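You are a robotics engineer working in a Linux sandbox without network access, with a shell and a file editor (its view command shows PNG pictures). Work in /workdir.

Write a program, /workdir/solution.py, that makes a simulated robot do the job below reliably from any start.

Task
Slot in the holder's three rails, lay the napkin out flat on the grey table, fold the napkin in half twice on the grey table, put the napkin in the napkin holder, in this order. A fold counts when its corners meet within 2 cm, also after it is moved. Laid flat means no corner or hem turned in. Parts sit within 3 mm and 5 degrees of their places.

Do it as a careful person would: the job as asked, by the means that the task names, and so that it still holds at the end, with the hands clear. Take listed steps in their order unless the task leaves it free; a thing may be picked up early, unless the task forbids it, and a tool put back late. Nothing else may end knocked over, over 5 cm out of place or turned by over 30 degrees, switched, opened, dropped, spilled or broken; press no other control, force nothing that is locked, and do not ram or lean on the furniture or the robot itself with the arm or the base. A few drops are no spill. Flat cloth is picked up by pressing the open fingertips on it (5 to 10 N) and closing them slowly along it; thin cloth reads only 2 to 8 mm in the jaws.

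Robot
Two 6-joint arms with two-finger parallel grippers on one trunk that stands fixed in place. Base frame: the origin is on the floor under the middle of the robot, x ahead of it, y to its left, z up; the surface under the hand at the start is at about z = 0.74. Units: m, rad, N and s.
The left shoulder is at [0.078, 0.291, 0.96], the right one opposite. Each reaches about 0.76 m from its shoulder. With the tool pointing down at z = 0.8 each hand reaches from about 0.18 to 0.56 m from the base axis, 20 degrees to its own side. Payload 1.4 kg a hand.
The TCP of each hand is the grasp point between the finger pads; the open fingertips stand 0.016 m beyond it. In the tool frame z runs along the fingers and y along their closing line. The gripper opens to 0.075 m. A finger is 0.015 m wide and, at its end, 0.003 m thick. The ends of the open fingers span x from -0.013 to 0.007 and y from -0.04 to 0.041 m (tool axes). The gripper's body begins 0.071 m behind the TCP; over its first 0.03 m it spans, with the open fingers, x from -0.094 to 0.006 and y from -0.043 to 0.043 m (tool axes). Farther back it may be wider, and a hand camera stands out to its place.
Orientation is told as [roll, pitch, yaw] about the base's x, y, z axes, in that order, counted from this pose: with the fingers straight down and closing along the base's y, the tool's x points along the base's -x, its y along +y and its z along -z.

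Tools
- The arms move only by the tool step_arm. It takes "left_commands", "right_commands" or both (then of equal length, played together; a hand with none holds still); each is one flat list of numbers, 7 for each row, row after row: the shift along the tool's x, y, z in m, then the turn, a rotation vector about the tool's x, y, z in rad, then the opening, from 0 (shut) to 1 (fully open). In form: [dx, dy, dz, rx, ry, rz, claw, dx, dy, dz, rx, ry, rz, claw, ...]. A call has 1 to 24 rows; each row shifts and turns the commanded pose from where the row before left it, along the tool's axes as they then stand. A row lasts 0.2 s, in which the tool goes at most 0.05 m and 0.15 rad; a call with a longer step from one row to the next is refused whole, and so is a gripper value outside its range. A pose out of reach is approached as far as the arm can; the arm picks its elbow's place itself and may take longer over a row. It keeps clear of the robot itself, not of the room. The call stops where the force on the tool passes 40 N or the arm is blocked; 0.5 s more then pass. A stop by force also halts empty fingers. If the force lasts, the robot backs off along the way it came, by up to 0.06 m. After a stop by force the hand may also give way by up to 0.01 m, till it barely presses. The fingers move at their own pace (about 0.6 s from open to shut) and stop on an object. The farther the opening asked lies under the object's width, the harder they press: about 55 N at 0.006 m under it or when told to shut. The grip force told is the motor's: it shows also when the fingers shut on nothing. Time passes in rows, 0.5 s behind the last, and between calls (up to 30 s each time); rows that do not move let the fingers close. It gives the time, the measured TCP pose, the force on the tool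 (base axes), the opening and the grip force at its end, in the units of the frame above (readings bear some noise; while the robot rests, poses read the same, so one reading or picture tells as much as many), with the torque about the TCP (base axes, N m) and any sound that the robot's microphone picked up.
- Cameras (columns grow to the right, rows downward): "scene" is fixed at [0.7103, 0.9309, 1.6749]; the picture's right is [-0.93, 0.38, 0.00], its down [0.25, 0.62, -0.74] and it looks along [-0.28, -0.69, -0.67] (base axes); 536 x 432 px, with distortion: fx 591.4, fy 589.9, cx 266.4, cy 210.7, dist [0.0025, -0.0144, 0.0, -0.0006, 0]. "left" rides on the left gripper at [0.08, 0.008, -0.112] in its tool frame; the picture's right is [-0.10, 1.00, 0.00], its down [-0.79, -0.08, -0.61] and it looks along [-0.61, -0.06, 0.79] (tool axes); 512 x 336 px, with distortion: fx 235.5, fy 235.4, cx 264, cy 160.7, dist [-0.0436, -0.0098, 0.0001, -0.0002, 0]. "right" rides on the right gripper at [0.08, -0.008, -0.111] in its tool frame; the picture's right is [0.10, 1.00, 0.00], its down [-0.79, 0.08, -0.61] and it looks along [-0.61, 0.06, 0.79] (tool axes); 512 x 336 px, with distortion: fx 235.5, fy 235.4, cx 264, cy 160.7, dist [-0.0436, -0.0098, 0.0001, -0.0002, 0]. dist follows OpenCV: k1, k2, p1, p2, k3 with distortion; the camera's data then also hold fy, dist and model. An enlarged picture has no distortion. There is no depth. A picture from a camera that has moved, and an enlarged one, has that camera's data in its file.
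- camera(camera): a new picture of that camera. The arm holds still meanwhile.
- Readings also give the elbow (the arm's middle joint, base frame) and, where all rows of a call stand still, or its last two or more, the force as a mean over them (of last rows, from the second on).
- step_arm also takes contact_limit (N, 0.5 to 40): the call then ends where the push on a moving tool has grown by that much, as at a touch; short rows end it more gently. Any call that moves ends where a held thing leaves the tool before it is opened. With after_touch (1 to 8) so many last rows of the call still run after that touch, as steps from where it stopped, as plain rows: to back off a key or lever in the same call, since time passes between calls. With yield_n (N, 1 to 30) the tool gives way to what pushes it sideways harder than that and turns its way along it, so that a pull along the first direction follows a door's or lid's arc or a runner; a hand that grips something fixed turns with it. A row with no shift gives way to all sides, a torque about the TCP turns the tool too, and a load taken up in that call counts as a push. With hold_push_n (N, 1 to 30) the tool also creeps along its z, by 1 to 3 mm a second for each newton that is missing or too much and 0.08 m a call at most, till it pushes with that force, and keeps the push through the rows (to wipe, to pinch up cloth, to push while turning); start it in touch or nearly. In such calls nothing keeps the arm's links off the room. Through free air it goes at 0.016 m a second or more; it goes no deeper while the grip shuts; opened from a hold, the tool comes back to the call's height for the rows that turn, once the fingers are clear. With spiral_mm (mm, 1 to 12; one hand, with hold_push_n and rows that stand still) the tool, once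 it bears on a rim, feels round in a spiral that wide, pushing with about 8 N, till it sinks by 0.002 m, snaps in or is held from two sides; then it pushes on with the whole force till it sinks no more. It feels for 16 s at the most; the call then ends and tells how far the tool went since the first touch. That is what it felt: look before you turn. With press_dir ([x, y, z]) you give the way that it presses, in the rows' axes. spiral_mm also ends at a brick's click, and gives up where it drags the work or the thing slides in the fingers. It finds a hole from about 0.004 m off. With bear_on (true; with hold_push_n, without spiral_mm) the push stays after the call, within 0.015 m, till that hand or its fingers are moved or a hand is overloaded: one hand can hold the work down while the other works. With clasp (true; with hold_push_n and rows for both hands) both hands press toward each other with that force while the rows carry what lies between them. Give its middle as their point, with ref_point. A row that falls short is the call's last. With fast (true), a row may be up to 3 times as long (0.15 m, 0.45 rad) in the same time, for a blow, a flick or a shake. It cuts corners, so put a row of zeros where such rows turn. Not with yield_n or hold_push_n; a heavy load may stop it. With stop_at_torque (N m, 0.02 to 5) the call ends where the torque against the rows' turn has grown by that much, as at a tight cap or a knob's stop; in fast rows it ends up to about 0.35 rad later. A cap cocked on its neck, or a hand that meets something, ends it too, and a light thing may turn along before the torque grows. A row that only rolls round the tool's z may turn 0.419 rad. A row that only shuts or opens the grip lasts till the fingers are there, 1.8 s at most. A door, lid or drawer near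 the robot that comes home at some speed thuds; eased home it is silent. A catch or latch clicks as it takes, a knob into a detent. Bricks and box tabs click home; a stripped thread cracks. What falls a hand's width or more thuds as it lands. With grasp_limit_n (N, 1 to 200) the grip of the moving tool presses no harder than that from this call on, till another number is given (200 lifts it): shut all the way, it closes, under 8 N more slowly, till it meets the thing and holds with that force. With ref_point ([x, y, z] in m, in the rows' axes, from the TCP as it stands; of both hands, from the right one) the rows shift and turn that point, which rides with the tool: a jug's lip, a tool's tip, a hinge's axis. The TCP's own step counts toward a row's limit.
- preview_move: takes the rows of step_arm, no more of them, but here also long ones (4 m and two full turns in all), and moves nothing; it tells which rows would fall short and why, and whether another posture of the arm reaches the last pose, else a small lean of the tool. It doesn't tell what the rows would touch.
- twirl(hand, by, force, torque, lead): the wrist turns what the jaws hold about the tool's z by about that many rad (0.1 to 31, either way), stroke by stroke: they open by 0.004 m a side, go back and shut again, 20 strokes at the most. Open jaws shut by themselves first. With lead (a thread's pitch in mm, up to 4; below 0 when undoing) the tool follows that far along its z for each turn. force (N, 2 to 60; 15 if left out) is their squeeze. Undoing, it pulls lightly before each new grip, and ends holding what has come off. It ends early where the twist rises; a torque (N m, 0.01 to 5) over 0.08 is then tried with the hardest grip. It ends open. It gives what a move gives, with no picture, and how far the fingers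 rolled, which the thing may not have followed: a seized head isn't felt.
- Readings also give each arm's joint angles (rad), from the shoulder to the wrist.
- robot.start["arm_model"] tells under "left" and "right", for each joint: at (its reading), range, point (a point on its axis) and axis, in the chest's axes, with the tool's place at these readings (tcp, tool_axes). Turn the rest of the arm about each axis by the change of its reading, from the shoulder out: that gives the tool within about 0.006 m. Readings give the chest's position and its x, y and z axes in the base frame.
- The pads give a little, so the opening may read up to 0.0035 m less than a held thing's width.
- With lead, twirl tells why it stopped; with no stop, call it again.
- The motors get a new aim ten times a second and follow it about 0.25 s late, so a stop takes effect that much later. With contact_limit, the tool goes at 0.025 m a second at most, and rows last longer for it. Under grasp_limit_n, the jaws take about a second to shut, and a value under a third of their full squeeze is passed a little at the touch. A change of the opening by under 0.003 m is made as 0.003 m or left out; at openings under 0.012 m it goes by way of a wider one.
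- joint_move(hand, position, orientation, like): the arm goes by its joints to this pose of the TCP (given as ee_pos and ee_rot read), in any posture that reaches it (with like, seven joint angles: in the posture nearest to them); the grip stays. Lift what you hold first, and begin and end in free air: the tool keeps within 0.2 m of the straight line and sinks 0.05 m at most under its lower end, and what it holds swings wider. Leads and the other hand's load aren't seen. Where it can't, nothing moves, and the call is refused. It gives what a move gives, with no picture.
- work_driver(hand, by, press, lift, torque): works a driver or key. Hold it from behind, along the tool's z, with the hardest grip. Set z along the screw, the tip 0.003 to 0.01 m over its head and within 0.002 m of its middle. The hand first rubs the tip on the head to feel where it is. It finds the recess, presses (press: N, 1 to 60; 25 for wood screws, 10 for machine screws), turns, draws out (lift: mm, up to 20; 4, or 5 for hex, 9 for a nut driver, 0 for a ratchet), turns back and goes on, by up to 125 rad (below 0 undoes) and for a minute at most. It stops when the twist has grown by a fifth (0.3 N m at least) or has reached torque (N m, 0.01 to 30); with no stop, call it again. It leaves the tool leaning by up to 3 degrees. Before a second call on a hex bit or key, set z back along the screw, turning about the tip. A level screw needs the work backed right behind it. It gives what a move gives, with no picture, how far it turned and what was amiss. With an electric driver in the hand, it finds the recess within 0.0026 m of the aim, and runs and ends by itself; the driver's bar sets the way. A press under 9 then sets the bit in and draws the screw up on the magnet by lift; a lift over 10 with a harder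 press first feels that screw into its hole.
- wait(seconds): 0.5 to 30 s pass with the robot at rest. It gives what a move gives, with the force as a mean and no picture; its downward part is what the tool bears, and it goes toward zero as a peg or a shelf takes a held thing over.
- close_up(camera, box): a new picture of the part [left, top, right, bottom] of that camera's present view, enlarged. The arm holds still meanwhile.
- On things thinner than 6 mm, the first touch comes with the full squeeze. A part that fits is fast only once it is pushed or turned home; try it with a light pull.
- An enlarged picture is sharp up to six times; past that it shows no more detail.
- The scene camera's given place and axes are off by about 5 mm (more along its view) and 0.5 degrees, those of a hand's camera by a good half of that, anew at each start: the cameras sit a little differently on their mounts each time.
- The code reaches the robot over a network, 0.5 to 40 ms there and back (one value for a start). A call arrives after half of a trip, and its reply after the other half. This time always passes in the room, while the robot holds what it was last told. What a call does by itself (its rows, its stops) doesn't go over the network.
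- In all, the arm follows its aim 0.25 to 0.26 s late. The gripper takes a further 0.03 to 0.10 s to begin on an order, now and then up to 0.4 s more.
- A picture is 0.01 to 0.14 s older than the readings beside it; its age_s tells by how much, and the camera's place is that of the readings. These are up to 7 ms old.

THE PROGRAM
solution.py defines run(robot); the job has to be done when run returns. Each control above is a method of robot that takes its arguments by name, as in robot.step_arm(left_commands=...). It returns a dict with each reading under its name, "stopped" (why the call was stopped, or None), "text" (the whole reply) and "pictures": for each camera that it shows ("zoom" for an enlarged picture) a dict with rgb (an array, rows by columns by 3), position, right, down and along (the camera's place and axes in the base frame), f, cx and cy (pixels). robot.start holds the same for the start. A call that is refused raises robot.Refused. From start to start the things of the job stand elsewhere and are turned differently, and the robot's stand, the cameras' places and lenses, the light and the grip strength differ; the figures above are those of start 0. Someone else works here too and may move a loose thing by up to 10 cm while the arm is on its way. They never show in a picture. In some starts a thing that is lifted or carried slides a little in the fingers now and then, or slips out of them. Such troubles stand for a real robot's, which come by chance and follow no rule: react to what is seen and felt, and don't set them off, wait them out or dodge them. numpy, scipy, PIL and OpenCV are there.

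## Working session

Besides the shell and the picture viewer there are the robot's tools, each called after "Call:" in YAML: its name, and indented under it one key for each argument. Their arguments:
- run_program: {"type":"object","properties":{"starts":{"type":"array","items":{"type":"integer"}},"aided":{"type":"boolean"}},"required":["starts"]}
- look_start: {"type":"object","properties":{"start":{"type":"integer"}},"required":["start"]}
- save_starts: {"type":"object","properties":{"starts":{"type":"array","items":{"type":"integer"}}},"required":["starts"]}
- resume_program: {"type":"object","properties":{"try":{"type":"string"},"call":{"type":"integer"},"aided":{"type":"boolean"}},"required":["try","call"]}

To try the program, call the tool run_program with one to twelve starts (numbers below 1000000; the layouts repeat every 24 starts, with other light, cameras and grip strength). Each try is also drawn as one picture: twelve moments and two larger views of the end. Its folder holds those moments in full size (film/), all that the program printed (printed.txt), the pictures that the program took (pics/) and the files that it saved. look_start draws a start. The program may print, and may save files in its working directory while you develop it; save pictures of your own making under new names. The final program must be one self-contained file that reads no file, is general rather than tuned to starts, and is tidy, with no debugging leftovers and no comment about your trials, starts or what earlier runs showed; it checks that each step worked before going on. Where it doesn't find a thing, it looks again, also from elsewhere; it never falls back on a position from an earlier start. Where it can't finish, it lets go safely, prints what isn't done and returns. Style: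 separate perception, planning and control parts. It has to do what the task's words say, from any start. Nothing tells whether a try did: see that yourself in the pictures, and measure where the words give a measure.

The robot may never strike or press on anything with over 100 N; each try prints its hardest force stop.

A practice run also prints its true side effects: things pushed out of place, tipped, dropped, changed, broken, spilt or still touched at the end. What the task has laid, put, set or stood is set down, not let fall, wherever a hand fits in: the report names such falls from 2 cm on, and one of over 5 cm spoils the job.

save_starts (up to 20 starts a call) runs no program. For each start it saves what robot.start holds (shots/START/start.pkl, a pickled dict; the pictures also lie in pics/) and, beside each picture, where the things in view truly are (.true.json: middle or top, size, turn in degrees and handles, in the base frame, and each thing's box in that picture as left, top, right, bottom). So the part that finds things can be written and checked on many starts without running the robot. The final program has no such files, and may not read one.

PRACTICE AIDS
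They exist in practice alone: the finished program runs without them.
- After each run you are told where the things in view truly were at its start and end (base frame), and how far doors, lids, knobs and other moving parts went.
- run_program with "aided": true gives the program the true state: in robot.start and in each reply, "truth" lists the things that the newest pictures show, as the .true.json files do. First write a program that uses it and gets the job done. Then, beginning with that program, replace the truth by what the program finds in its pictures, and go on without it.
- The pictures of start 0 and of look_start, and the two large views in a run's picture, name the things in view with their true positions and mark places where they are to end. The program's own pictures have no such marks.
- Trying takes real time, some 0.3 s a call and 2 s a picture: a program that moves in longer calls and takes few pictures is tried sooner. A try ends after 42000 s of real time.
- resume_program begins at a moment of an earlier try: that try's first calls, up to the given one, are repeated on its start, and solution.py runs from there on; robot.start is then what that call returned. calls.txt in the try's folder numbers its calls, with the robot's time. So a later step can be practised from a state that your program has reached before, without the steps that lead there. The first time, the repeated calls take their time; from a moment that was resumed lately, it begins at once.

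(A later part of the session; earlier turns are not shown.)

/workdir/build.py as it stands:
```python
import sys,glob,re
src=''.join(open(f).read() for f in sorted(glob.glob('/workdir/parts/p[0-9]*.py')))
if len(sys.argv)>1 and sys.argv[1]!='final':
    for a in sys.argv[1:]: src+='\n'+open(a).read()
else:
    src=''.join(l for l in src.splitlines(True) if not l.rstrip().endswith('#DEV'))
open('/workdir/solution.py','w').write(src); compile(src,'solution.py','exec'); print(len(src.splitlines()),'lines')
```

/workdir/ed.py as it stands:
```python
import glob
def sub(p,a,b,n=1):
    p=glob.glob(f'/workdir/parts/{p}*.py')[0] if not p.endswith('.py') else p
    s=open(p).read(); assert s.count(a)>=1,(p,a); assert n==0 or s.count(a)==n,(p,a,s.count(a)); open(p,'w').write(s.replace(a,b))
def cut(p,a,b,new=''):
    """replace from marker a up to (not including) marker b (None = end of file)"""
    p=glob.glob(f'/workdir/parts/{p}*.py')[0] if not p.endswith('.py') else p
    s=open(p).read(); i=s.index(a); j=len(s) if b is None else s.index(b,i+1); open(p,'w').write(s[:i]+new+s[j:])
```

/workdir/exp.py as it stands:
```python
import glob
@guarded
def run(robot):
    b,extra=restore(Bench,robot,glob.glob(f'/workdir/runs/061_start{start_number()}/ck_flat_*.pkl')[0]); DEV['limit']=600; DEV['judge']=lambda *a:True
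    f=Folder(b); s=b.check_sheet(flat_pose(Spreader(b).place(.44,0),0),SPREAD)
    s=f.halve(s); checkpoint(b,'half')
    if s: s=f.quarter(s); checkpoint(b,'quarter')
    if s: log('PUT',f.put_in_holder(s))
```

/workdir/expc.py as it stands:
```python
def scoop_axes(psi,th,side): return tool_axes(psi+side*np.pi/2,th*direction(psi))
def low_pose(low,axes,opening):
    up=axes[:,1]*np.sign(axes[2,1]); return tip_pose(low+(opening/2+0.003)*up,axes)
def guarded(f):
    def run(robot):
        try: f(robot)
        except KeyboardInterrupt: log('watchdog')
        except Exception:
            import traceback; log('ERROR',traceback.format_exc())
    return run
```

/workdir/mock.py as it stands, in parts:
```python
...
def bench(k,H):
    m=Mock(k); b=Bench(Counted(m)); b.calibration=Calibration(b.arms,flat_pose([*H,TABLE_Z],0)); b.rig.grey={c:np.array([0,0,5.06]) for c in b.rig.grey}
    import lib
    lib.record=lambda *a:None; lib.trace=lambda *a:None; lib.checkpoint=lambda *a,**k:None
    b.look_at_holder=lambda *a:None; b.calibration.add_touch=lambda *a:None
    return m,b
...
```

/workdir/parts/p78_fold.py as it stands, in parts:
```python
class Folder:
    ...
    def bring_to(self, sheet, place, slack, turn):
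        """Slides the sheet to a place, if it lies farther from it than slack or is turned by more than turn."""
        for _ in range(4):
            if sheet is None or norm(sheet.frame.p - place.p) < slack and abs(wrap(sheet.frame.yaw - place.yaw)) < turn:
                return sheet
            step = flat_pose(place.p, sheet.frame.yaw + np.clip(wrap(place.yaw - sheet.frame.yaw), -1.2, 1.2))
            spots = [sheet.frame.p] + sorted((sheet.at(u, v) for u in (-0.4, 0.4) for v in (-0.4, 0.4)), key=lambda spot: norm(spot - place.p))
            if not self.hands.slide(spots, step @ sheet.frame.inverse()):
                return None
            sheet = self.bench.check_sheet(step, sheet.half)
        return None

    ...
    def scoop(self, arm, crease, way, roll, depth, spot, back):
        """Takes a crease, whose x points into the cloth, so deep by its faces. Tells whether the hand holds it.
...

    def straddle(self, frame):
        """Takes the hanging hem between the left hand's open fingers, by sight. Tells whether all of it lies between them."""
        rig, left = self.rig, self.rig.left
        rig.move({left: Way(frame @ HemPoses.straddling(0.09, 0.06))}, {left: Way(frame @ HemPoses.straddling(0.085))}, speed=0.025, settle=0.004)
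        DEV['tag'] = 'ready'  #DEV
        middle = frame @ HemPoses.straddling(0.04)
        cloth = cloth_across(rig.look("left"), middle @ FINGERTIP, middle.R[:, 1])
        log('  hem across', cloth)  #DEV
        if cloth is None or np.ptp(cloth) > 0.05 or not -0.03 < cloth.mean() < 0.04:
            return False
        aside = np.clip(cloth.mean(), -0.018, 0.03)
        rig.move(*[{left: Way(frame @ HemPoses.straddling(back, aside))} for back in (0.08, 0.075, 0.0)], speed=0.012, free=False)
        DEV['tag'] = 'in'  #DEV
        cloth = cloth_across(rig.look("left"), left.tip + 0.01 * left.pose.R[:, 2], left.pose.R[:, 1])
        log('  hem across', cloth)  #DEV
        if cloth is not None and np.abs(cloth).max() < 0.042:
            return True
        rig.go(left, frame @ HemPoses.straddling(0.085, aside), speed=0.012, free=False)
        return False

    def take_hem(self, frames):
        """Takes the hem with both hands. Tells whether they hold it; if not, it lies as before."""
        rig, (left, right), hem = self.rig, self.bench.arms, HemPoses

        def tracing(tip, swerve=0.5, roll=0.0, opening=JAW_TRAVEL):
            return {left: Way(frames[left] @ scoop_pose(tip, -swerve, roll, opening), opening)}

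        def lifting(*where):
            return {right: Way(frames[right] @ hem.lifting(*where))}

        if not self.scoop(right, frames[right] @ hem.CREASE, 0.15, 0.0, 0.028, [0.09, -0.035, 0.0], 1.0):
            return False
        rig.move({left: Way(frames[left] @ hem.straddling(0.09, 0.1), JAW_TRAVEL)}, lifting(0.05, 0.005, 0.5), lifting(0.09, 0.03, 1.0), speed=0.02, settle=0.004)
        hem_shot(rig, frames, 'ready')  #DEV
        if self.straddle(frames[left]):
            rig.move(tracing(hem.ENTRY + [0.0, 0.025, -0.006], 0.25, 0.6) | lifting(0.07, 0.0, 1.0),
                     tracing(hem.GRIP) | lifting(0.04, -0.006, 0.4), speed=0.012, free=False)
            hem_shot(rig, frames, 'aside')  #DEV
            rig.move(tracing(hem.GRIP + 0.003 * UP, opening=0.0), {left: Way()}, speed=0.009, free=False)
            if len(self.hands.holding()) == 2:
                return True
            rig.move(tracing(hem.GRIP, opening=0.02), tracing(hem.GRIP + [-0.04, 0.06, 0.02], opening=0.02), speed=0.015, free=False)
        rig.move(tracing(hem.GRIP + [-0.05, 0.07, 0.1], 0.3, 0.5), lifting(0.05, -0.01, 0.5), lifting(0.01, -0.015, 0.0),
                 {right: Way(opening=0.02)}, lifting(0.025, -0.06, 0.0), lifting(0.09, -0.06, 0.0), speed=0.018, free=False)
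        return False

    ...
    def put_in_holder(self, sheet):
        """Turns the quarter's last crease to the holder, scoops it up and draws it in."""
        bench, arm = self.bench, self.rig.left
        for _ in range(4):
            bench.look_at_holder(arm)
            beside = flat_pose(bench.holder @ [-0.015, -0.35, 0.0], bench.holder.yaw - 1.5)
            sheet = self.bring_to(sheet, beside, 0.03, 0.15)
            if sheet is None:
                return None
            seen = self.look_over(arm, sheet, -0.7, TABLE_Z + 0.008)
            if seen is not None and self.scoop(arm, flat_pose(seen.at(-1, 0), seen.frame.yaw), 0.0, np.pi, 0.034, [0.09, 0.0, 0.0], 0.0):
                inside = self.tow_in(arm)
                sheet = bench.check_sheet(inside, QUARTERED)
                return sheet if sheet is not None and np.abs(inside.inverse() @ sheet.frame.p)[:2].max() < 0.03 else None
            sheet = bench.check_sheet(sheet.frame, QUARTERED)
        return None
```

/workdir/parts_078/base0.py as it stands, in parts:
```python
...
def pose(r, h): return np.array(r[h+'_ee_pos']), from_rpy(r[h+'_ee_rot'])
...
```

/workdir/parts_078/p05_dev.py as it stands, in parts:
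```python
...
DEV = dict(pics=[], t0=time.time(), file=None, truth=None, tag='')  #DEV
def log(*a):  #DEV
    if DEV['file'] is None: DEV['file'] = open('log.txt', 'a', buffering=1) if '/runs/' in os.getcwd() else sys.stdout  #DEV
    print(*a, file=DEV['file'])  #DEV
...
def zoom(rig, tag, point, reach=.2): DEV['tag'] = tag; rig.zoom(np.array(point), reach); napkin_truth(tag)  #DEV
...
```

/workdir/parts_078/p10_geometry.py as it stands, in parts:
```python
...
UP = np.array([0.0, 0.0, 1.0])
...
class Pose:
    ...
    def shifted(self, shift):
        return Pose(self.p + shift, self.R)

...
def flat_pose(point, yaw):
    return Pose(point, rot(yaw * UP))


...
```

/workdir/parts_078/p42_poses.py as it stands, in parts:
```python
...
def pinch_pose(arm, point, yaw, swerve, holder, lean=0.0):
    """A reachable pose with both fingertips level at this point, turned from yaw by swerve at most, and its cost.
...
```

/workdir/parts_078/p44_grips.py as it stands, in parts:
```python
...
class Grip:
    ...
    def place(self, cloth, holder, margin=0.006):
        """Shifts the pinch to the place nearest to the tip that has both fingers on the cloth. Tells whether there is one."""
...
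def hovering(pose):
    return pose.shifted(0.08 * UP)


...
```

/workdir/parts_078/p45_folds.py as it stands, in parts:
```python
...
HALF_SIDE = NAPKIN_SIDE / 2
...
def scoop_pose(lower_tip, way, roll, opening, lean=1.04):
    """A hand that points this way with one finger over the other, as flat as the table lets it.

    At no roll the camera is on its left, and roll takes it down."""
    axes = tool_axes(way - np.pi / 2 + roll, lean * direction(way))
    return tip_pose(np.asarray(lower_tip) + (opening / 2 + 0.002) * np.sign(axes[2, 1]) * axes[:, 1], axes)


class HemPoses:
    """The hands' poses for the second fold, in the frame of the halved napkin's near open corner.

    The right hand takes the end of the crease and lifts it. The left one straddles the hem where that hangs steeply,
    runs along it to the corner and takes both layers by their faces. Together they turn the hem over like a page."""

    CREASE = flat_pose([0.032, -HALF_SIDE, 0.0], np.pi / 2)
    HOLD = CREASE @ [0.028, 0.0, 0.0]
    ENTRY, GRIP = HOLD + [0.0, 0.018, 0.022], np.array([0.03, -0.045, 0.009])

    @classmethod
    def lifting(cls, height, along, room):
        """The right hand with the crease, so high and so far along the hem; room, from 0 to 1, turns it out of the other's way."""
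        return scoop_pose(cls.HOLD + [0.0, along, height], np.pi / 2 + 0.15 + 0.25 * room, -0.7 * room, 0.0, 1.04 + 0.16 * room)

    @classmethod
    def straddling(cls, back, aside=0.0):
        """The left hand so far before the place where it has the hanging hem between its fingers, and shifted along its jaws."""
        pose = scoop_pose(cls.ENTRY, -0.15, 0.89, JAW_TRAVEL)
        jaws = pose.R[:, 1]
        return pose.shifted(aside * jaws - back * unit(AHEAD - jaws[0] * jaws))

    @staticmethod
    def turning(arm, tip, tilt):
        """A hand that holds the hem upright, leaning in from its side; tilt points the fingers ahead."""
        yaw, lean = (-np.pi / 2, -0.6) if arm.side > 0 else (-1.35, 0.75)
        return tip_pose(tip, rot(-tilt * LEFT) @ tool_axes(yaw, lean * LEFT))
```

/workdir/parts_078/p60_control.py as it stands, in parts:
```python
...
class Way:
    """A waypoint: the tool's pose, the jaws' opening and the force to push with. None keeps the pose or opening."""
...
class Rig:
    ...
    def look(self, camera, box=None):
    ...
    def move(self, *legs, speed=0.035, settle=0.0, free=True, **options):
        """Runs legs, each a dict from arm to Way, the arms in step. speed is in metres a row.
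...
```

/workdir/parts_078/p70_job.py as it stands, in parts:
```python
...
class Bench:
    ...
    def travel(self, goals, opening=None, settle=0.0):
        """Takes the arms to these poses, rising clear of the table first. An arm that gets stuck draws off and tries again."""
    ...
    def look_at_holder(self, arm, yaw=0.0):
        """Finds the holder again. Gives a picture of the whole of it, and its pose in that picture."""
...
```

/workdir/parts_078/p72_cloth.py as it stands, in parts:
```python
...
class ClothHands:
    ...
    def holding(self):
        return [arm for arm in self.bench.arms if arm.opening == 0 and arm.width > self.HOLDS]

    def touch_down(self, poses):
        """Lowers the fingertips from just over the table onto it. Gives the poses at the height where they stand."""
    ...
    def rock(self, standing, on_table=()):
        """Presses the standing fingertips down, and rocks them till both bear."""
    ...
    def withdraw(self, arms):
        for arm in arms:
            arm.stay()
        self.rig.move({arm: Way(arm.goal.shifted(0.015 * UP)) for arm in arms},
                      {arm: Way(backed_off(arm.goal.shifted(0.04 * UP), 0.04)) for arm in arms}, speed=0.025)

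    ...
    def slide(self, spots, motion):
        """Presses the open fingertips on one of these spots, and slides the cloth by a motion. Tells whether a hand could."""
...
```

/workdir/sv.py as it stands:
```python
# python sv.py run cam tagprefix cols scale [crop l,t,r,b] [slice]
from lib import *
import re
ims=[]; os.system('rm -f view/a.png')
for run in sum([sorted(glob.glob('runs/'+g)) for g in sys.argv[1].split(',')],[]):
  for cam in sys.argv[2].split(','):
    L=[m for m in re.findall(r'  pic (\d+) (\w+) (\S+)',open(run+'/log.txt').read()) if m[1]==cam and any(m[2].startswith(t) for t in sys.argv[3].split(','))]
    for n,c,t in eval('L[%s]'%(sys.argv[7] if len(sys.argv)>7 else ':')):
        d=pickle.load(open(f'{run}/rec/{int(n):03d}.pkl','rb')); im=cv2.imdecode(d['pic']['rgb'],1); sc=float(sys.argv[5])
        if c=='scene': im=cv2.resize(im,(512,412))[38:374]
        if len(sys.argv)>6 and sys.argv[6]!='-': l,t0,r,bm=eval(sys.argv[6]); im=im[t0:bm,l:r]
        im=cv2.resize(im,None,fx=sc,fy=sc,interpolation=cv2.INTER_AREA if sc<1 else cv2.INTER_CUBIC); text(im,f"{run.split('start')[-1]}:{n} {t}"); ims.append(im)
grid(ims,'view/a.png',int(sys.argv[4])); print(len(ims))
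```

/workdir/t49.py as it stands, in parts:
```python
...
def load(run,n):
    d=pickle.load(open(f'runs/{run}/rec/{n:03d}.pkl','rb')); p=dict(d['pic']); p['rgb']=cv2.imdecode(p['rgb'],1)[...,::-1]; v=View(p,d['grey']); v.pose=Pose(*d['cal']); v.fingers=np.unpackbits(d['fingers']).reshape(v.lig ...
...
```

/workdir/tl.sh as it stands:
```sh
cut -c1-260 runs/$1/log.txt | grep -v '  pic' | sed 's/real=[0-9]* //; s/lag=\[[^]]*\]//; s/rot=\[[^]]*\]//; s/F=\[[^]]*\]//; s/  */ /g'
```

View /workdir/view/a.png

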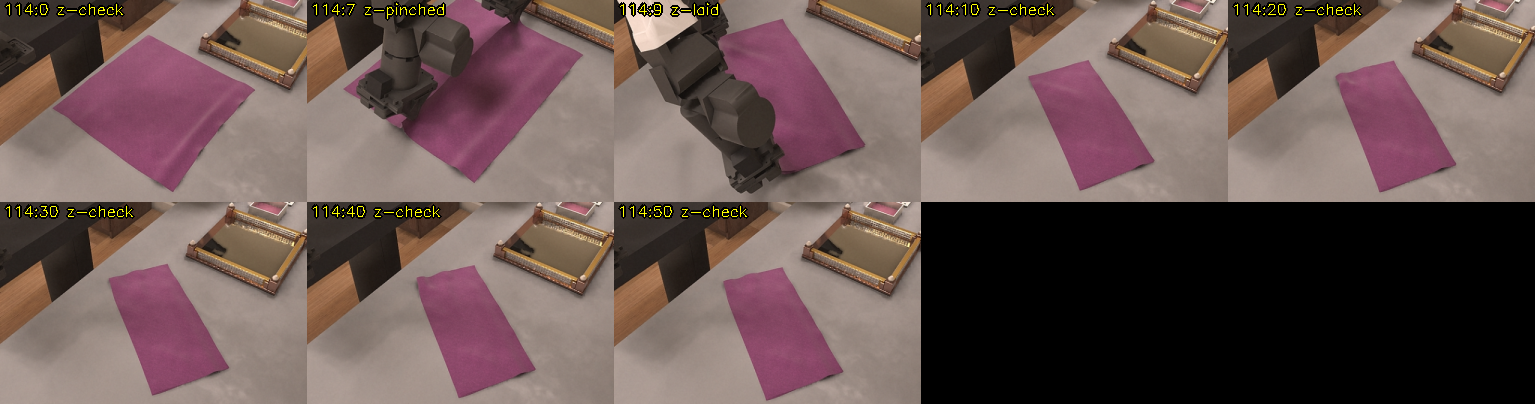

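```bash
cd /workdir && python sv.py '080*' scene,right z-under,under,loose,shut 4 0.8; sh tl.sh 080_start114 | grep -n 'CHECKPOINT half' ; sh tl.sh 080_start114 | sed -n '/CHECKPOINT half/,$p' | head -32 | cut -c1-150
```

```text
16
62:CHECKPOINT half call 272
CHECKPOINT half call 272
 t=383.7 l n=16 tip=[371.5 -31.6 822.1] miss=[ 5.1 5.5 -2.1] w=0.0733 gf=0.0 
 corner left (-1, 1) 130 [-0. -2.5 0. ] 0.03
 t=385.5 l n=6 tip=[426.4 96.7 840. ] miss=[ 1.2 -1.5 0. ] w=0.0733 gf=0.0 
 t=388.3 r n=11 tip=[ 332.8 -106.8 820. ] miss=[ 2.6 -5.5 0. ] w=0.0729 gf=0.1 
 corner right (-1, -1) 134 [ 3.5 -6.1 0. ] 0.032
 t=392.6 l n=16 tip=[401.6 -79.5 824.1] miss=[ 1.8 0.5 -4.1] w=0.0393 gf=0.0 
 t=392.6 r n=16 tip=[ 317.8 -148.5 830.8] miss=[-0.1 0. -1.8] w=0.0399 gf=0.0 
 t=393.9 l n=4 tip=[399.3 -79.1 757.8] miss=[ 4.1 0.1 -2.8] w=0.0584 gf=0.0 
 t=393.9 r n=4 tip=[ 324.9 -135.5 770.5] miss=[ 0.2 -1. 0.5] w=0.0399 gf=0.1 
 t=395.0 l n=1 tip=[402. -81. 752.8] miss=[1.4 1.9 2.2] w=0.0584 gf=0.0 
 t=395.8 l n=1 tip=[403.9 -77.9 755.1] miss=[-0.5 -1.2 -0.1] w=0.0584 gf=0.0 
 t=397.3 l n=5 tip=[403.3 -78.9 745.7] miss=[ 0.1 -0.2 -11.7] w=0.0584 gf=0.1 
 t=399.3 l n=7 tip=[403.4 -76.7 743.9] miss=[-0.1 -2.2 1.8] w=0.0584 gf=0.1 
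 pressed left [ 0.1 2.1 -1.8] tilt -0.1
 t=400.6 r n=4 tip=[ 323. -137. 755.7] miss=[ 2. 0.5 -0.8] w=0.0396 gf=0.0 
 t=402.9 l n=9 tip=[ 381.3 -118. 745.8] miss=[-7.7 -7.3 -1.9] w=0.0584 gf=0.1 
NAPKIN z-under open 0.46 top 0.766 [[361, -16, 741], [658, -148, 741], [659, -151, 741], [366, -17, 745]] sides [ 6. 325. 3. 322.]
 t=405.5 l n=7 tip=[ 381.6 -117.1 745.5] miss=[-0.3 -0.9 0.4] w=0.0584 gf=0.1 
 t=405.5 r n=7 tip=[ 323.7 -144.4 749.6] miss=[-1.8 0.2 1.2] w=0.0066 gf=0.1 
 t=406.6 r n=3 tip=[ 313. -151.2 749.6] miss=[4.6 0.1 1.1] w=0.0066 gf=0.1 
 t=407.8 r n=3 tip=[ 309.3 -152.6 745.6] miss=[ 7.6 -0. 3.1] w=0.0 gf=38.9 
 scooped 0.0 -44.0
 t=409.8 l n=7 tip=[404.6 -78.9 744.6] miss=[5.5 7.8 1.3] w=0.0584 gf=0.1 
 t=409.8 r n=7 tip=[ 343.3 -111.8 754.1] miss=[-1.8 -0.8 -0.3] w=0.0 gf=38.6 
 t=411.5 l n=6 tip=[411.3 -66.1 820.1] miss=[1.1 0.2 1.4] w=0.0584 gf=0.1 
 t=411.5 r n=6 tip=[ 331.8 -144.2 815.6] miss=[-1.9 0.6 -1.3] w=0.0 gf=39.5 
NAPKIN z-held open 0.51 top 0.75 [[388, 21, 741], [668, -162, 741], [668, -166, 741], [392, 21, 744]] sides [ 5. 334. 4. 333.]
 t=416.2 l n=20 tip=[286.2 418. 943.3] miss=[ 3.8 2. -3.3] w=0.0584 gf=0.1 
 t=416.2 r n=20 tip=[ 290.2 -420.3 941.8] miss=[-0.2 0.3 -1.8] w=0.0 gf=38.8 
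NAPKIN check2 open 0.51 top 0.75 [[388, 21, 741], [668, -162, 741], [668, -166, 741], [392, 21, 744]] sides [ 5. 334. 4. 333.]
GAPS2 xy gaps [ 4. 4. 331. 333. 334. 337.]
```

View /workdir/view/a.png

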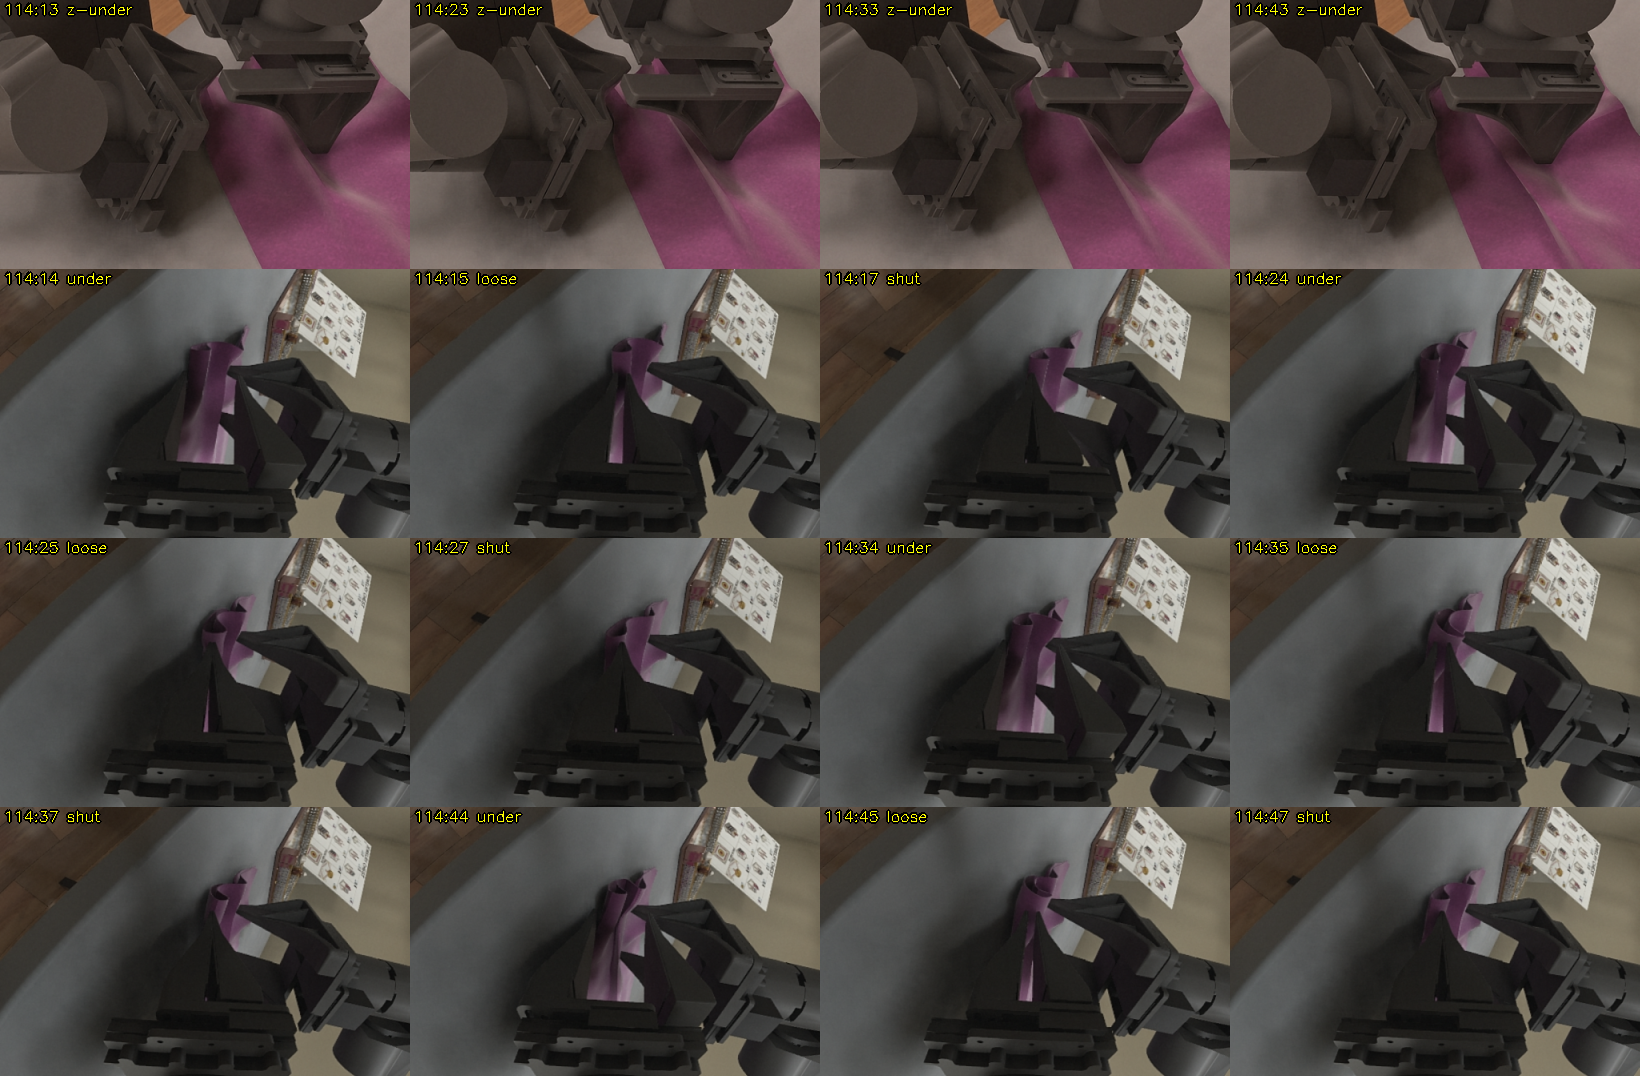

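```bash
cd /workdir && cat > t60.py <<'EOF'
from ed import *
cut('p78','    def scoop','    def straddle','''    def scoop(self, arm, crease, way, roll, depth, gather, back):
        """Takes a crease, whose x points into the cloth, so deep by its faces. Tells whether the hand holds it.

        One finger rests on the table like a dustpan. The other hand presses on the napkin, gathers so much of it into an arch,
        and slides that over the finger. Then both hands go back by a part of the slide."""
        rig, other, inward, opening, spread = self.rig, self.rig.other(arm), crease.R[:, 0], 0.04, 0.052
        stroke, press = (depth + 0.011) * inward, -6.0 * UP

        def pan(x, z, opening=opening):
            return crease @ scoop_pose([x, 0.0, z], way, roll, opening)

        end = pinch_pose(other, crease.p + 0.03 * inward, crease.yaw + np.pi, 0.4, self.bench.holder, 0.5)[0]
        if end is None:
            return False
        begin = end.shifted(stroke)
        self.bench.travel({arm: pan(-0.025, 0.07), other: hovering(begin)}, opening)
        rig.move({arm: Way(pan(-0.011, 0.012)), other: Way(begin.shifted(0.015 * UP), spread)}, speed=0.025, settle=0.003)
        self.hands.rock(self.hands.touch_down({other: begin}))
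        begin = other.goal
        rig.move({arm: Way(pan(-0.011, -0.004), push=-4.0 * UP), other: Way(None, spread - gather, press)}, speed=0.006, free=False)
        DEV['tag'] = 'pan'; rig.look(arm.name)  #DEV
        rig.move({other: Way(begin.shifted(-stroke), push=press)}, {other: Way(begin.shifted(-stroke - 0.01 * inward), spread, press)},
                 speed=0.008, free=False)
        zoom(rig, 'z-under', crease.p, .1); DEV['tag'] = 'under'; rig.look(arm.name)  #DEV
        rig.move({arm: Way(pan(-0.011, 0.006)), other: Way(other.pose, push=press)}, {arm: Way(pan(-0.011, 0.008, 0.0), 0.0)}, {arm: Way()},
                 speed=0.009, free=False)
        log('  scooped', arm.name, arm.width, ((other.pose.p - begin.p) @ inward * 1000).round())  #DEV
        if back:
            rig.move({arm: Way(pan(depth, 0.012, 0.0)), other: Way(begin.shifted(0.008 * inward), push=press)}, speed=0.01, free=False)
        self.hands.withdraw([other] if arm in self.hands.holding() else [arm, other])
        return arm in self.hands.holding()

''')
sub('p78','Then both hands go back by a part of the slide.','With back, both hands then take the napkin back to its place.')
sub('p78','0.028, [0.09, -0.035, 0.0], 1.0)','0.028, 0.018, back=True)')
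sub('p78','0.034, [0.09, 0.0, 0.0], 0.0)','0.034, 0.015 * (attempt > 0), back=False)')
sub('p78','''        for _ in range(4):
            bench.look_at_holder(arm)''','''        for attempt in range(4):
            bench.look_at_holder(arm)''')
sub('p45','flat_pose([0.032, -HALF_SIDE','flat_pose([0.036, -HALF_SIDE')
EOF
python t60.py && python build.py expc.py exp.py
```

```text
2662 lines
```

Call:
resume_program:
  try: "061_start114"
  call: 238
  aided: true

```text
start 114: the program ran to its end; ended at 557 s after 139 calls; force stops 0; side effects: none; picture: runs/081_start114/film.png
truly, at the start (base frame, m): rhinestone rail middle [0.264, 0.147, 0.752], turned 85.0 degrees; rhinestone rail middle [0.327, 0.24, 0.752], turned 79.0 degrees; rhinestone rail middle [0.381, 0.214, 0.752], turned -87.0 degrees; napkin middle [0.458, -0.144, 0.755], its own corners [[0.508, -0.11, 0.741], [0.546, -0.179, 0.751], [0.445, -0.303, 0.741], [0.383, -0.041, 0.741]], 37% lying open; grey table top [0.595, -0.07, 0.74], turned -90.0 degrees; napkin holder top [0.54, 0.205, 0.748], turned -90.0 degrees; napkin holder middle [0.54, 0.205, 0.766], turned -90.0 degrees; little drawer middle [0.344, 0.455, 0.755], turned -90.0 degrees; little drawer middle [0.499, 0.415, 0.755], turned -90.0 degrees; little drawer middle [0.344, 0.58, 0.755], turned -90.0 degrees; chest top middle [0.505, 0.558, 0.755], turned -90.0 degrees
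truly, at the end (base frame, m): rhinestone rail middle [0.539, 0.091, 0.76], turned -180.0 degrees; rhinestone rail middle [0.538, 0.321, 0.76], turned -180.0 degrees; rhinestone rail middle [0.654, 0.206, 0.76], turned -90.0 degrees; napkin middle [0.533, 0.198, 0.753], its own corners [[0.631, 0.132, 0.749], [0.605, 0.112, 0.749], [0.604, 0.114, 0.75], [0.596, 0.118, 0.751]], 26% lying open; grey table top [0.595, -0.07, 0.74], turned -90.0 degrees; napkin holder top [0.54, 0.206, 0.748], turned -90.0 degrees; little drawer middle [0.344, 0.455, 0.755], turned -90.0 degrees; little drawer middle [0.344, 0.58, 0.755], turned -90.0 degrees; little drawer middle [0.499, 0.415, 0.755], turned -90.0 degrees; red tape gun middle [0.449, -0.576, 0.769], turned 10.0 degrees; chest top middle [0.505, 0.558, 0.755], turned -90.0 degrees; napkin holder middle [0.54, 0.206, 0.766], turned -90.0 degrees; brown carton left bottom flap middle [0.358, -0.765, 0.748], turned to 0.0 degrees (shut 90.0, open 0.0); chest base middle [0.495, 0.73, 0.812], turned -90.0 degrees; brown carton front bottom flap middle [0.354, -0.79, 0.742], turned to 0.0 degrees (shut 90.0, open 0.0); brown carton left wall middle [0.445, -0.765, 0.748], turned to 2.0 degrees (shut 90.0, open 0.0)
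truly, parts that move: brown carton left bottom flap turns from 90 (shut) to 0 (open) degrees: 0 at the start, 0 to 0 on the way, 0 at the end; brown carton left wall turns from 90 (shut) to 0 (open) degrees: 2 at the start, 2 to 2 on the way, 2 at the end; brown carton front bottom flap turns from 90 (shut) to 0 (open) degrees: 0 at the start, 0 to 0 on the way, 0 at the end
```

```bash
cd /workdir && sh tl.sh 081_start114 | grep -v '^ t=\|^NAPKIN z\|corner\|pressed' | cut -c1-220; python sv.py '081*' scene,right,left z-check,z-land,pan,under 5 0.6
```

```text
 cal chi 0.0 err [0. 0. 0.]
 cal chi 0.0 err [0. 0. 0.]
NAPKIN check1 open 0.99 top 0.748 [[267, 48, 741], [256, -288, 741], [590, -295, 741], [601, 30, 742]] sides [334. 336. 334. 325.]
GAPS1 xy gaps [325. 334. 334. 336. 469. 471.]
SHEET [ 422. -123.] -0.04 [330. 332.] rim [5. 4. 4. 4. 4.] unseen 0 place [ 440. -125.] 0.0
 over left 306 [ 5.1 -3.9 0. ] 0.015 [332. 330.]
 over right 397 [ -1.7 -11.1 0. ] 0.031 [327. 330.]
FOLD {'left': [0.43, 0.019, 0.74, -1.61, 0.2], 'right': [0.424, -0.275, 0.74, -1.61, 0.3]}
 slips {'left': np.float64(0.2), 'right': np.float64(-2.0)}
 widths {'left': 0.0017, 'right': 0.0017} 0.045
 widths [0.0017, 0.002]
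 widths [0.0017, 0.002]
NAPKIN check2 open 0.52 top 0.747 [[385, 26, 741], [669, -152, 741], [670, -153, 741], [388, 26, 744]] sides [ 4. 335. 1. 334.]
GAPS2 xy gaps [ 1. 3. 333. 334. 335. 337.]
SHEET [ 483. -129.] -0.56 [334. 166.] rim [4. 2. 2. 2. 2.] unseen 0 place [ 483. -137.] -0.55
CHECKPOINT half call 270
 scooped right 0.0 -37.0
NAPKIN check2 open 0.51 top 0.748 [[382, 34, 741], [663, -151, 741], [661, -152, 742], [385, 30, 744]] sides [ 6. 336. 2. 331.]
GAPS2 xy gaps [ 2. 5. 331. 332. 335. 336.]
SHEET [ 476. -123.] -0.59 [335. 164.] rim [4. 3. 3. 2. 2.] unseen 0 place [ 483. -129.] -0.56
SLIDE ('right', array([ 0.476, -0.123, 0.74 ]), array([ 0.498, -0.137, 0.74 ]), 0.04)
NAPKIN check2 open 0.51 top 0.748 [[393, 21, 741], [678, -157, 741], [676, -158, 742], [396, 17, 744]] sides [ 6. 336. 2. 330.]
GAPS2 xy gaps [ 2. 5. 330. 331. 335. 336.]
SHEET [ 491. -134.] -0.56 [334. 165.] rim [4. 3. 2. 2. 2.] unseen 0 place [ 498. -137.] -0.55
 scooped right 0.0017 -38.0
HEM ready 0.0726 0.0017 [[-16, 17, 3], [320, -7, 1], [319, -9, 2], [-15, -7, 4], [14, 13, 122], [37, -105, 93]]
 hem across [-0.003 0.019]
 hem across [-0.041 0.012]
HEM aside 0.0726 0.0017 [[-10, 20, 10], [320, -7, 1], [319, -9, 2], [1, -3, 30], [46, -54, 43], [37, -140, 47]]
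HEM mid 0.002 0.0017 [[108, 12, 69], [172, -27, 1], [170, -27, 2], [108, -11, 72], [106, -59, 44], [102, -146, 42]]
 far [170. -22. 0.]
HEM land 0.002 0.0017 [[114, -4, 47], [169, -28, 1], [167, -27, 2], [121, -29, 48], [119, -76, 21], [116, -164, 22]]
 tilts [0.09, 0.43]
HEM open 0.0601 0.0597 [[170, -10, 1], [169, -27, 1], [167, -27, 2], [171, -34, 2], [165, -75, 31], [167, -165, 37]]
NAPKIN check4 open 0.27 top 0.765 [[530, -80, 741], [521, -94, 741], [519, -93, 742], [519, -101, 742]] sides [24. 17. 2. 8.]
GAPS4 xy gaps [ 2. 7. 8. 17. 17. 24.]
SHEET [ 409. -106.] -0.59 [172. 174.] rim [18. 14. 9. 9. 7.] unseen 0 place [ 411. -116.] -0.56
CHECKPOINT quarter call 341
 holder left score 0.28 agree 103 2
 cal chi 1.3 err [ 0.2 6.9 -1.5 -19.1 0.6 -0. ]
SLIDE ('right', array([ 0.409, -0.106, 0.74 ]), array([ 0.533, -0.143, 0.74 ]), -0.89)
NAPKIN check4 open 0.27 top 0.762 [[621, -216, 741], [602, -218, 741], [602, -216, 742], [596, -222, 742]] sides [26. 19. 2. 8.]
GAPS4 xy gaps [ 2. 7. 8. 19. 19. 26.]
SHEET [ 520. -144.] -1.4 [171. 172.] rim [13. 11. 9. 7. 7.] unseen 0 place [ 533. -143.] -1.48
 over left 420 [ 8. -1.1 0. ] -0.023 [165. 174.]
 scooped left 0.0086 -44.0
NAPKIN check4 open 0.26 top 0.781 [[631, 132, 749], [605, 112, 749], [604, 114, 750], [596, 118, 751]] sides [38. 33. 2. 9.]
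GAPS4 xy gaps [ 2. 9. 11. 32. 33. 38.]
SHEET [534. 210.] -1.58 [179. 176.] rim [14. 11. 9. 8. 7.] unseen 0 place [540. 207.] -1.55
PUT <<run_path>.Sheet object at 0x7f664b112b10>
15
```

View /workdir/view/a.png

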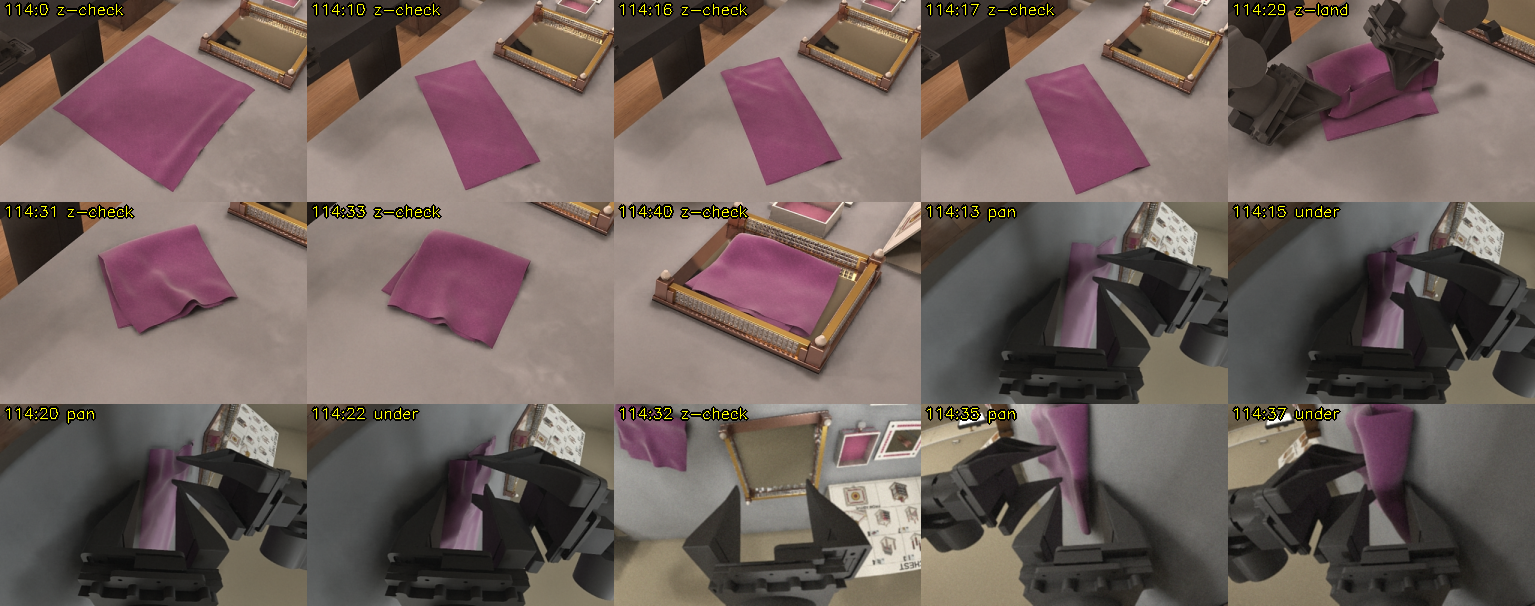

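```bash
cd /workdir && cat > big.py <<'EOF'
import pickle,cv2,numpy as np,glob,sys
# big.py run n,n,n x0,y0,x1,y1 scale cols rot
run=glob.glob('runs/'+sys.argv[1])[0]; x0,y0,x1,y1=map(int,sys.argv[3].split(',')); s=float(sys.argv[4]); cols=int(sys.argv[5]); k=int(sys.argv[6]); ims=[]
for n in sys.argv[2].split(','):
    d=pickle.load(open(f'{run}/rec/{int(n):03d}.pkl','rb')); im=np.ascontiguousarray(np.rot90(cv2.imdecode(d['pic']['rgb'],1)[y0:y1,x0:x1],k))
    im=cv2.resize(im,None,fx=s,fy=s,interpolation=cv2.INTER_CUBIC); im=(255*(im/255.)**.65).astype(np.uint8); cv2.putText(im,f"{n} {d['tag']}",(3,14),0,.5,(0,255,255)); ims.append(im)
ims+=[ims[0]*0]*(-len(ims)%cols)
cv2.imwrite('view/a.png',np.vstack([np.hstack(ims[i:i+cols]) for i in range(0,len(ims),cols)]))
EOF
python big.py '081*' 13,15,20,22 170,50,340,260 2.6 2 1; grep -h 'NAPKIN z-under\|pic' runs/081_start114/log.txt | sed -n 12,30p;  sh tl.sh 081_start114 | sed -n '/CHECKPOINT half/,$p' | sed -n 8,26p | cut -c1-150
```

```text
  pic 11 left corner
  pic 12 right corner
  pic 13 right pan
  pic 14 scene z-under
NAPKIN z-under open 0.49 top 0.759 [[352, -2, 742], [657, -144, 741], [656, -145, 742], [352, -11, 743]] sides [  9. 336.   2. 332.]
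  pic 15 right under
  pic 16 scene z-check
  pic 17 scene z-check
  pic 18 left corner
  pic 19 right corner
  pic 20 right pan
  pic 21 scene z-under
NAPKIN z-under open 0.48 top 0.762 [[357, -15, 743], [666, -145, 741], [665, -146, 742], [358, -21, 745]] sides [  6. 335.   2. 331.]
  pic 22 right under
  pic 23 scene z-ready
  pic 24 left ready
  pic 25 left in
  pic 26 scene z-aside
  pic 27 scene z-mid
 t=391.6 r n=15 tip=[ 319.6 -149.3 828.3] miss=[1.6 0.5 0.6] w=0.0399 gf=0.0 
 t=393.0 l n=4 tip=[364.8 -79.8 758.7] miss=[ 1.5 0.6 -3.7] w=0.0508 gf=0.0 
 t=393.0 r n=4 tip=[ 327.7 -135.4 771.3] miss=[ 0.8 -1.5 -0.3] w=0.0399 gf=0.1 
 t=393.7 l n=1 tip=[366.1 -80.3 755. ] miss=[ 0.3 1.1 -0. ] w=0.0508 gf=0.1 
 t=395.2 l n=5 tip=[365.9 -80.2 746.1] miss=[ 0.5 1. -12.1] w=0.0512 gf=1.0 
 t=397.2 l n=7 tip=[365.7 -79. 745.8] miss=[ 0.2 -1.2 0.3] w=0.0508 gf=0.0 
 pressed left [-0.2 1.2 -0.3] tilt -0.1
 t=398.5 l n=4 tip=[365. -77.6 745.7] miss=[ 0.7 -1.4 0.1] w=0.0323 gf=1.0 
 t=398.5 r n=4 tip=[ 327. -137.6 756.2] miss=[ 1.6 0.7 -1.2] w=0.0396 gf=0.1 
 t=401.4 l n=9 tip=[ 346.1 -114.6 746.7] miss=[-6.3 -6.1 -0.9] w=0.0498 gf=0.4 
NAPKIN z-under open 0.49 top 0.759 [[352, -2, 742], [657, -144, 741], [656, -145, 742], [352, -11, 743]] sides [ 9. 336. 2. 332.]
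 t=404.1 l n=8 tip=[ 347.7 -111.4 746.6] miss=[-1.6 -3.2 0.1] w=0.0498 gf=0.5 
 t=404.1 r n=8 tip=[ 329.6 -145.7 750.8] miss=[-5.1 -0.6 -1.1] w=0.0 gf=40.0 
 scooped right 0.0 -37.0
 t=406.4 l n=6 tip=[364.3 -76.4 746. ] miss=[ 5.6 4.2 -0.2] w=0.0525 gf=0.0 
 t=406.4 r n=6 tip=[ 346.8 -112. 755.5] miss=[-1.7 -1. -1.8] w=0.0 gf=39.9 
 t=408.1 l n=6 tip=[375.3 -59. 818.5] miss=[ 0. -0.8 2.1] w=0.0515 gf=0.2 
 t=408.1 r n=6 tip=[ 335.3 -142.9 818. ] miss=[-2.1 -0.9 -2.3] w=0.0 gf=40.1 
 t=412.7 l n=20 tip=[287.5 419.1 941.9] miss=[ 2.5 0.9 -1.9] w=0.0515 gf=0.0 
```

View /workdir/view/a.png

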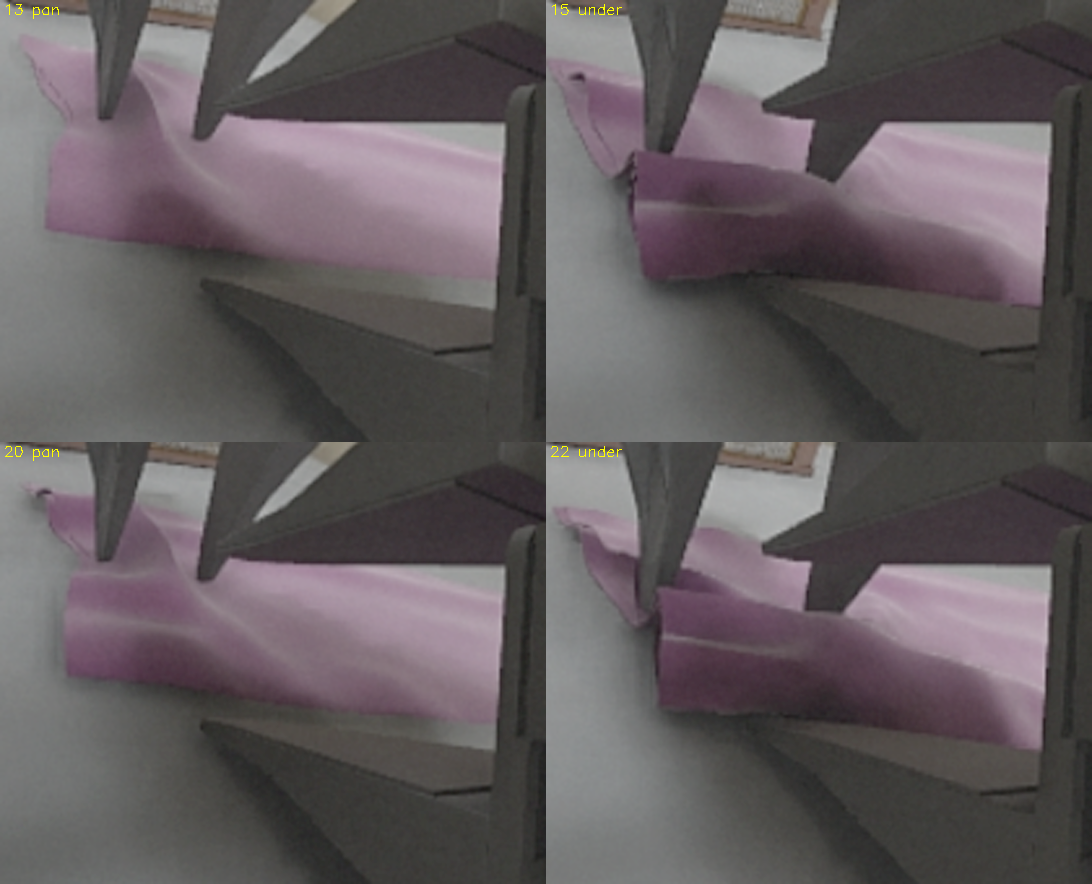

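```bash
cd /workdir && cat hm.py; sed -n '/class Chain/,$p' parts/p40*.py
```

```text
from lib import *
from scipy.spatial import cKDTree
exec(open('expc.py').read())
st=pickle.load(open(glob.glob('shots/*/start.pkl')[0],'rb'))
L,R=[Arm(h,st) for h in HANDS]
def box(lo,hi,n=.008): return np.stack(np.meshgrid(*[np.linspace(a,b,max(2,int((b-a)/n)+1)) for a,b in zip(lo,hi)]),-1).reshape(-1,3)
F=np.array(FINGER_SHAPE); w=np.random.RandomState(0).dirichlet([.25]*len(F),400); F=np.vstack([F,w@F])
BODY=np.vstack([box((-.094,-.043,-.101),(.006,.043,-.071)),box((-.078,-.033,-.2),(-.01,.033,-.1)),box((0,-.012,-.13),(.1,.012,-.11)),box((.068,-.02,-.135),(.103,.02,-.1))])
def cloud(p,op): return p@np.vstack([BODY,F+[0,op/2,0],(F+[0,op/2,0])*[1,-1,1]])
def gap(p,op,q,oq): return cKDTree(cloud(p,op)).query(cloud(q,oq))[0].min()
class Chain:
    """One arm's kinematics, from the robot's arm model. Works on the six joints that move."""

    MOVING = [0, 1, 3, 4, 5, 6]
    MARGIN = np.array([0.05, 0.06, 0.05, 0.05, 0.05, 0.08])
    LEAST_BEND = 0.25
    HAND = np.array([[-0.044, 0, -0.125, 0.036], [0.085, 0, -0.122, 0.018], [0.03, 0, -0.122, 0.018],
                     [-0.003, 0, -0.005, 0.022], [-0.012, 0, -0.045, 0.032]]
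                    + [[x, y, -0.085, 0.024] for x in (-0.074, -0.016) for y in (-0.026, 0.026)])

    def __init__(self, model, chest):
        self.zero = np.array(model["at"])[self.MOVING]
        self.points = chest @ np.array(model["point"])[self.MOVING]
        self.axes = np.array([unit(a) for a in np.array(model["axis"])[self.MOVING]]) @ chest.R.T
        self.tool = chest @ Pose(model["tcp"], Rotation.from_matrix(np.array(model["tool_axes"]).T).as_matrix())
        self.low, self.high = (np.array(model["range"])[self.MOVING].T + [self.MARGIN, -self.MARGIN])
        upper, fore = unit(self.points[2] - self.points[1]), unit(self.points[3] - self.points[2])
        self.low[2] = self.zero[2] - np.arccos(upper @ fore) + self.LEAST_BEND
        self.base = self.points[0]

    def frames(self, q):
        """The tool's pose, and each joint's axis and a point on it."""
        R, p, axes, points = np.eye(3), np.zeros(3), [], []
        for axis, point, angle in zip(self.axes, self.points, q - self.zero):
            axes.append(R @ axis)
            points.append(R @ point + p)
            R = R @ rot(axis * angle)
            p = points[-1] - R @ point
        return Pose(p, R) @ self.tool, np.array(axes), np.array(points)

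    def forward(self, q):
        return self.frames(q)[0]

    def jacobian(self, q, point=(0.0, 0.0, 0.0)):
        """The tool's pose, and how the joints shift this point of it and turn it."""
        tool, axes, points = self.frames(q)
        return tool, np.vstack([np.cross(axes, tool @ point - points).T, axes.T])

    def body(self, q):
        """Balls that cover the arm, from the shoulder to the fingers and the camera: rows of x, y, z and radius."""
        tool, axes, joints = self.frames(q)
        links = np.vstack([np.linspace(joints[1], joints[2], 6), np.linspace(joints[2], joints[3], 7)[1:],
                           joints[4] + 0.015 * axes[4], joints[5]])
        return np.vstack([np.c_[links, np.full(len(links), 0.038)], np.c_[tool @ self.HAND[:, :3], self.HAND[:, 3]]])

    def off_stand(self, q):
        """How far the hand keeps from the robot's stand, its shelf and its mast, and from its own upper arm."""
        balls = self.body(q)
        return min(off_box(balls[9:], Pose([0.0, 0.0, STAND_Z]), (STAND_FRONT, 1.0, STAND_HALF)),
                   off_box(balls[9:], Pose(), (0.035, 0.035, 2.0)), balls_apart(balls[:5], balls[14:]) - 0.008)

    def offset_by(self, offsets):
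        """This chain for joints that truly stand so much beyond their readings."""
        other = copy.copy(self)
        other.zero = self.zero - offsets
        return other

    def solve(self, pose, q=None):
        """The joint angles for a pose, and whether they reach it. If not, the fingertips' place comes before the axes."""
        watch()  #DEV
        tip = pose @ FINGERTIP
        if q is None:
            side, out = self.axes[0, 2], heading(pose @ [-0.044, 0, -0.166] - self.base)
            roll = wrap(heading(pose.R[:, 1]) - np.pi / 2 - out)
            q = np.array([side * out, 0.5, 1.6, 0.8, np.pi / 2, -side * roll])
        q = np.clip(q, self.low, self.high)
        aim = pose.R
        for count in range(34):
            tool, slopes = self.jacobian(q, FINGERTIP)
            aim = tool.R if count == 28 else aim
            error = np.r_[tip - tool @ FINGERTIP, rotvec(aim @ tool.R.T)]
            if norm(error) < 1e-4:
                break
            weights = np.r_[[1.0] * 3, [0.1 if count < 4 else 0.03] * 3]
            slopes, pull, free = slopes * weights[:, None], error * weights, np.ones(6, bool)
            for _ in range(3):
                step = np.linalg.solve((slopes * free).T @ (slopes * free) + 5e-5 * np.eye(6), (slopes * free).T @ pull)
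                stuck = (q <= self.low) & (step < 0) | (q >= self.high) & (step > 0)
                if not stuck.any():
                    break
                free &= ~stuck
            room = np.where(step > 0, self.high - q, q - self.low) + 1e-4
            step *= min(1.0, (np.minimum(room + (room < 2e-4), 0.4) / np.maximum(np.abs(step), 1e-9)).min())
            q = np.clip(q + step * (0.5 if 10 < count < 28 else 1.0), self.low, self.high)
        return q, norm(error[:3]) < 1e-3 and norm(rotvec(pose.R @ tool.R.T)) < 4e-3

    def nearest(self, pose):
        """The reachable pose that is nearest to this one."""
        return self.forward(self.solve(pose)[0])

    def reaches(self, pose):
        return self.solve(pose)[1]
```

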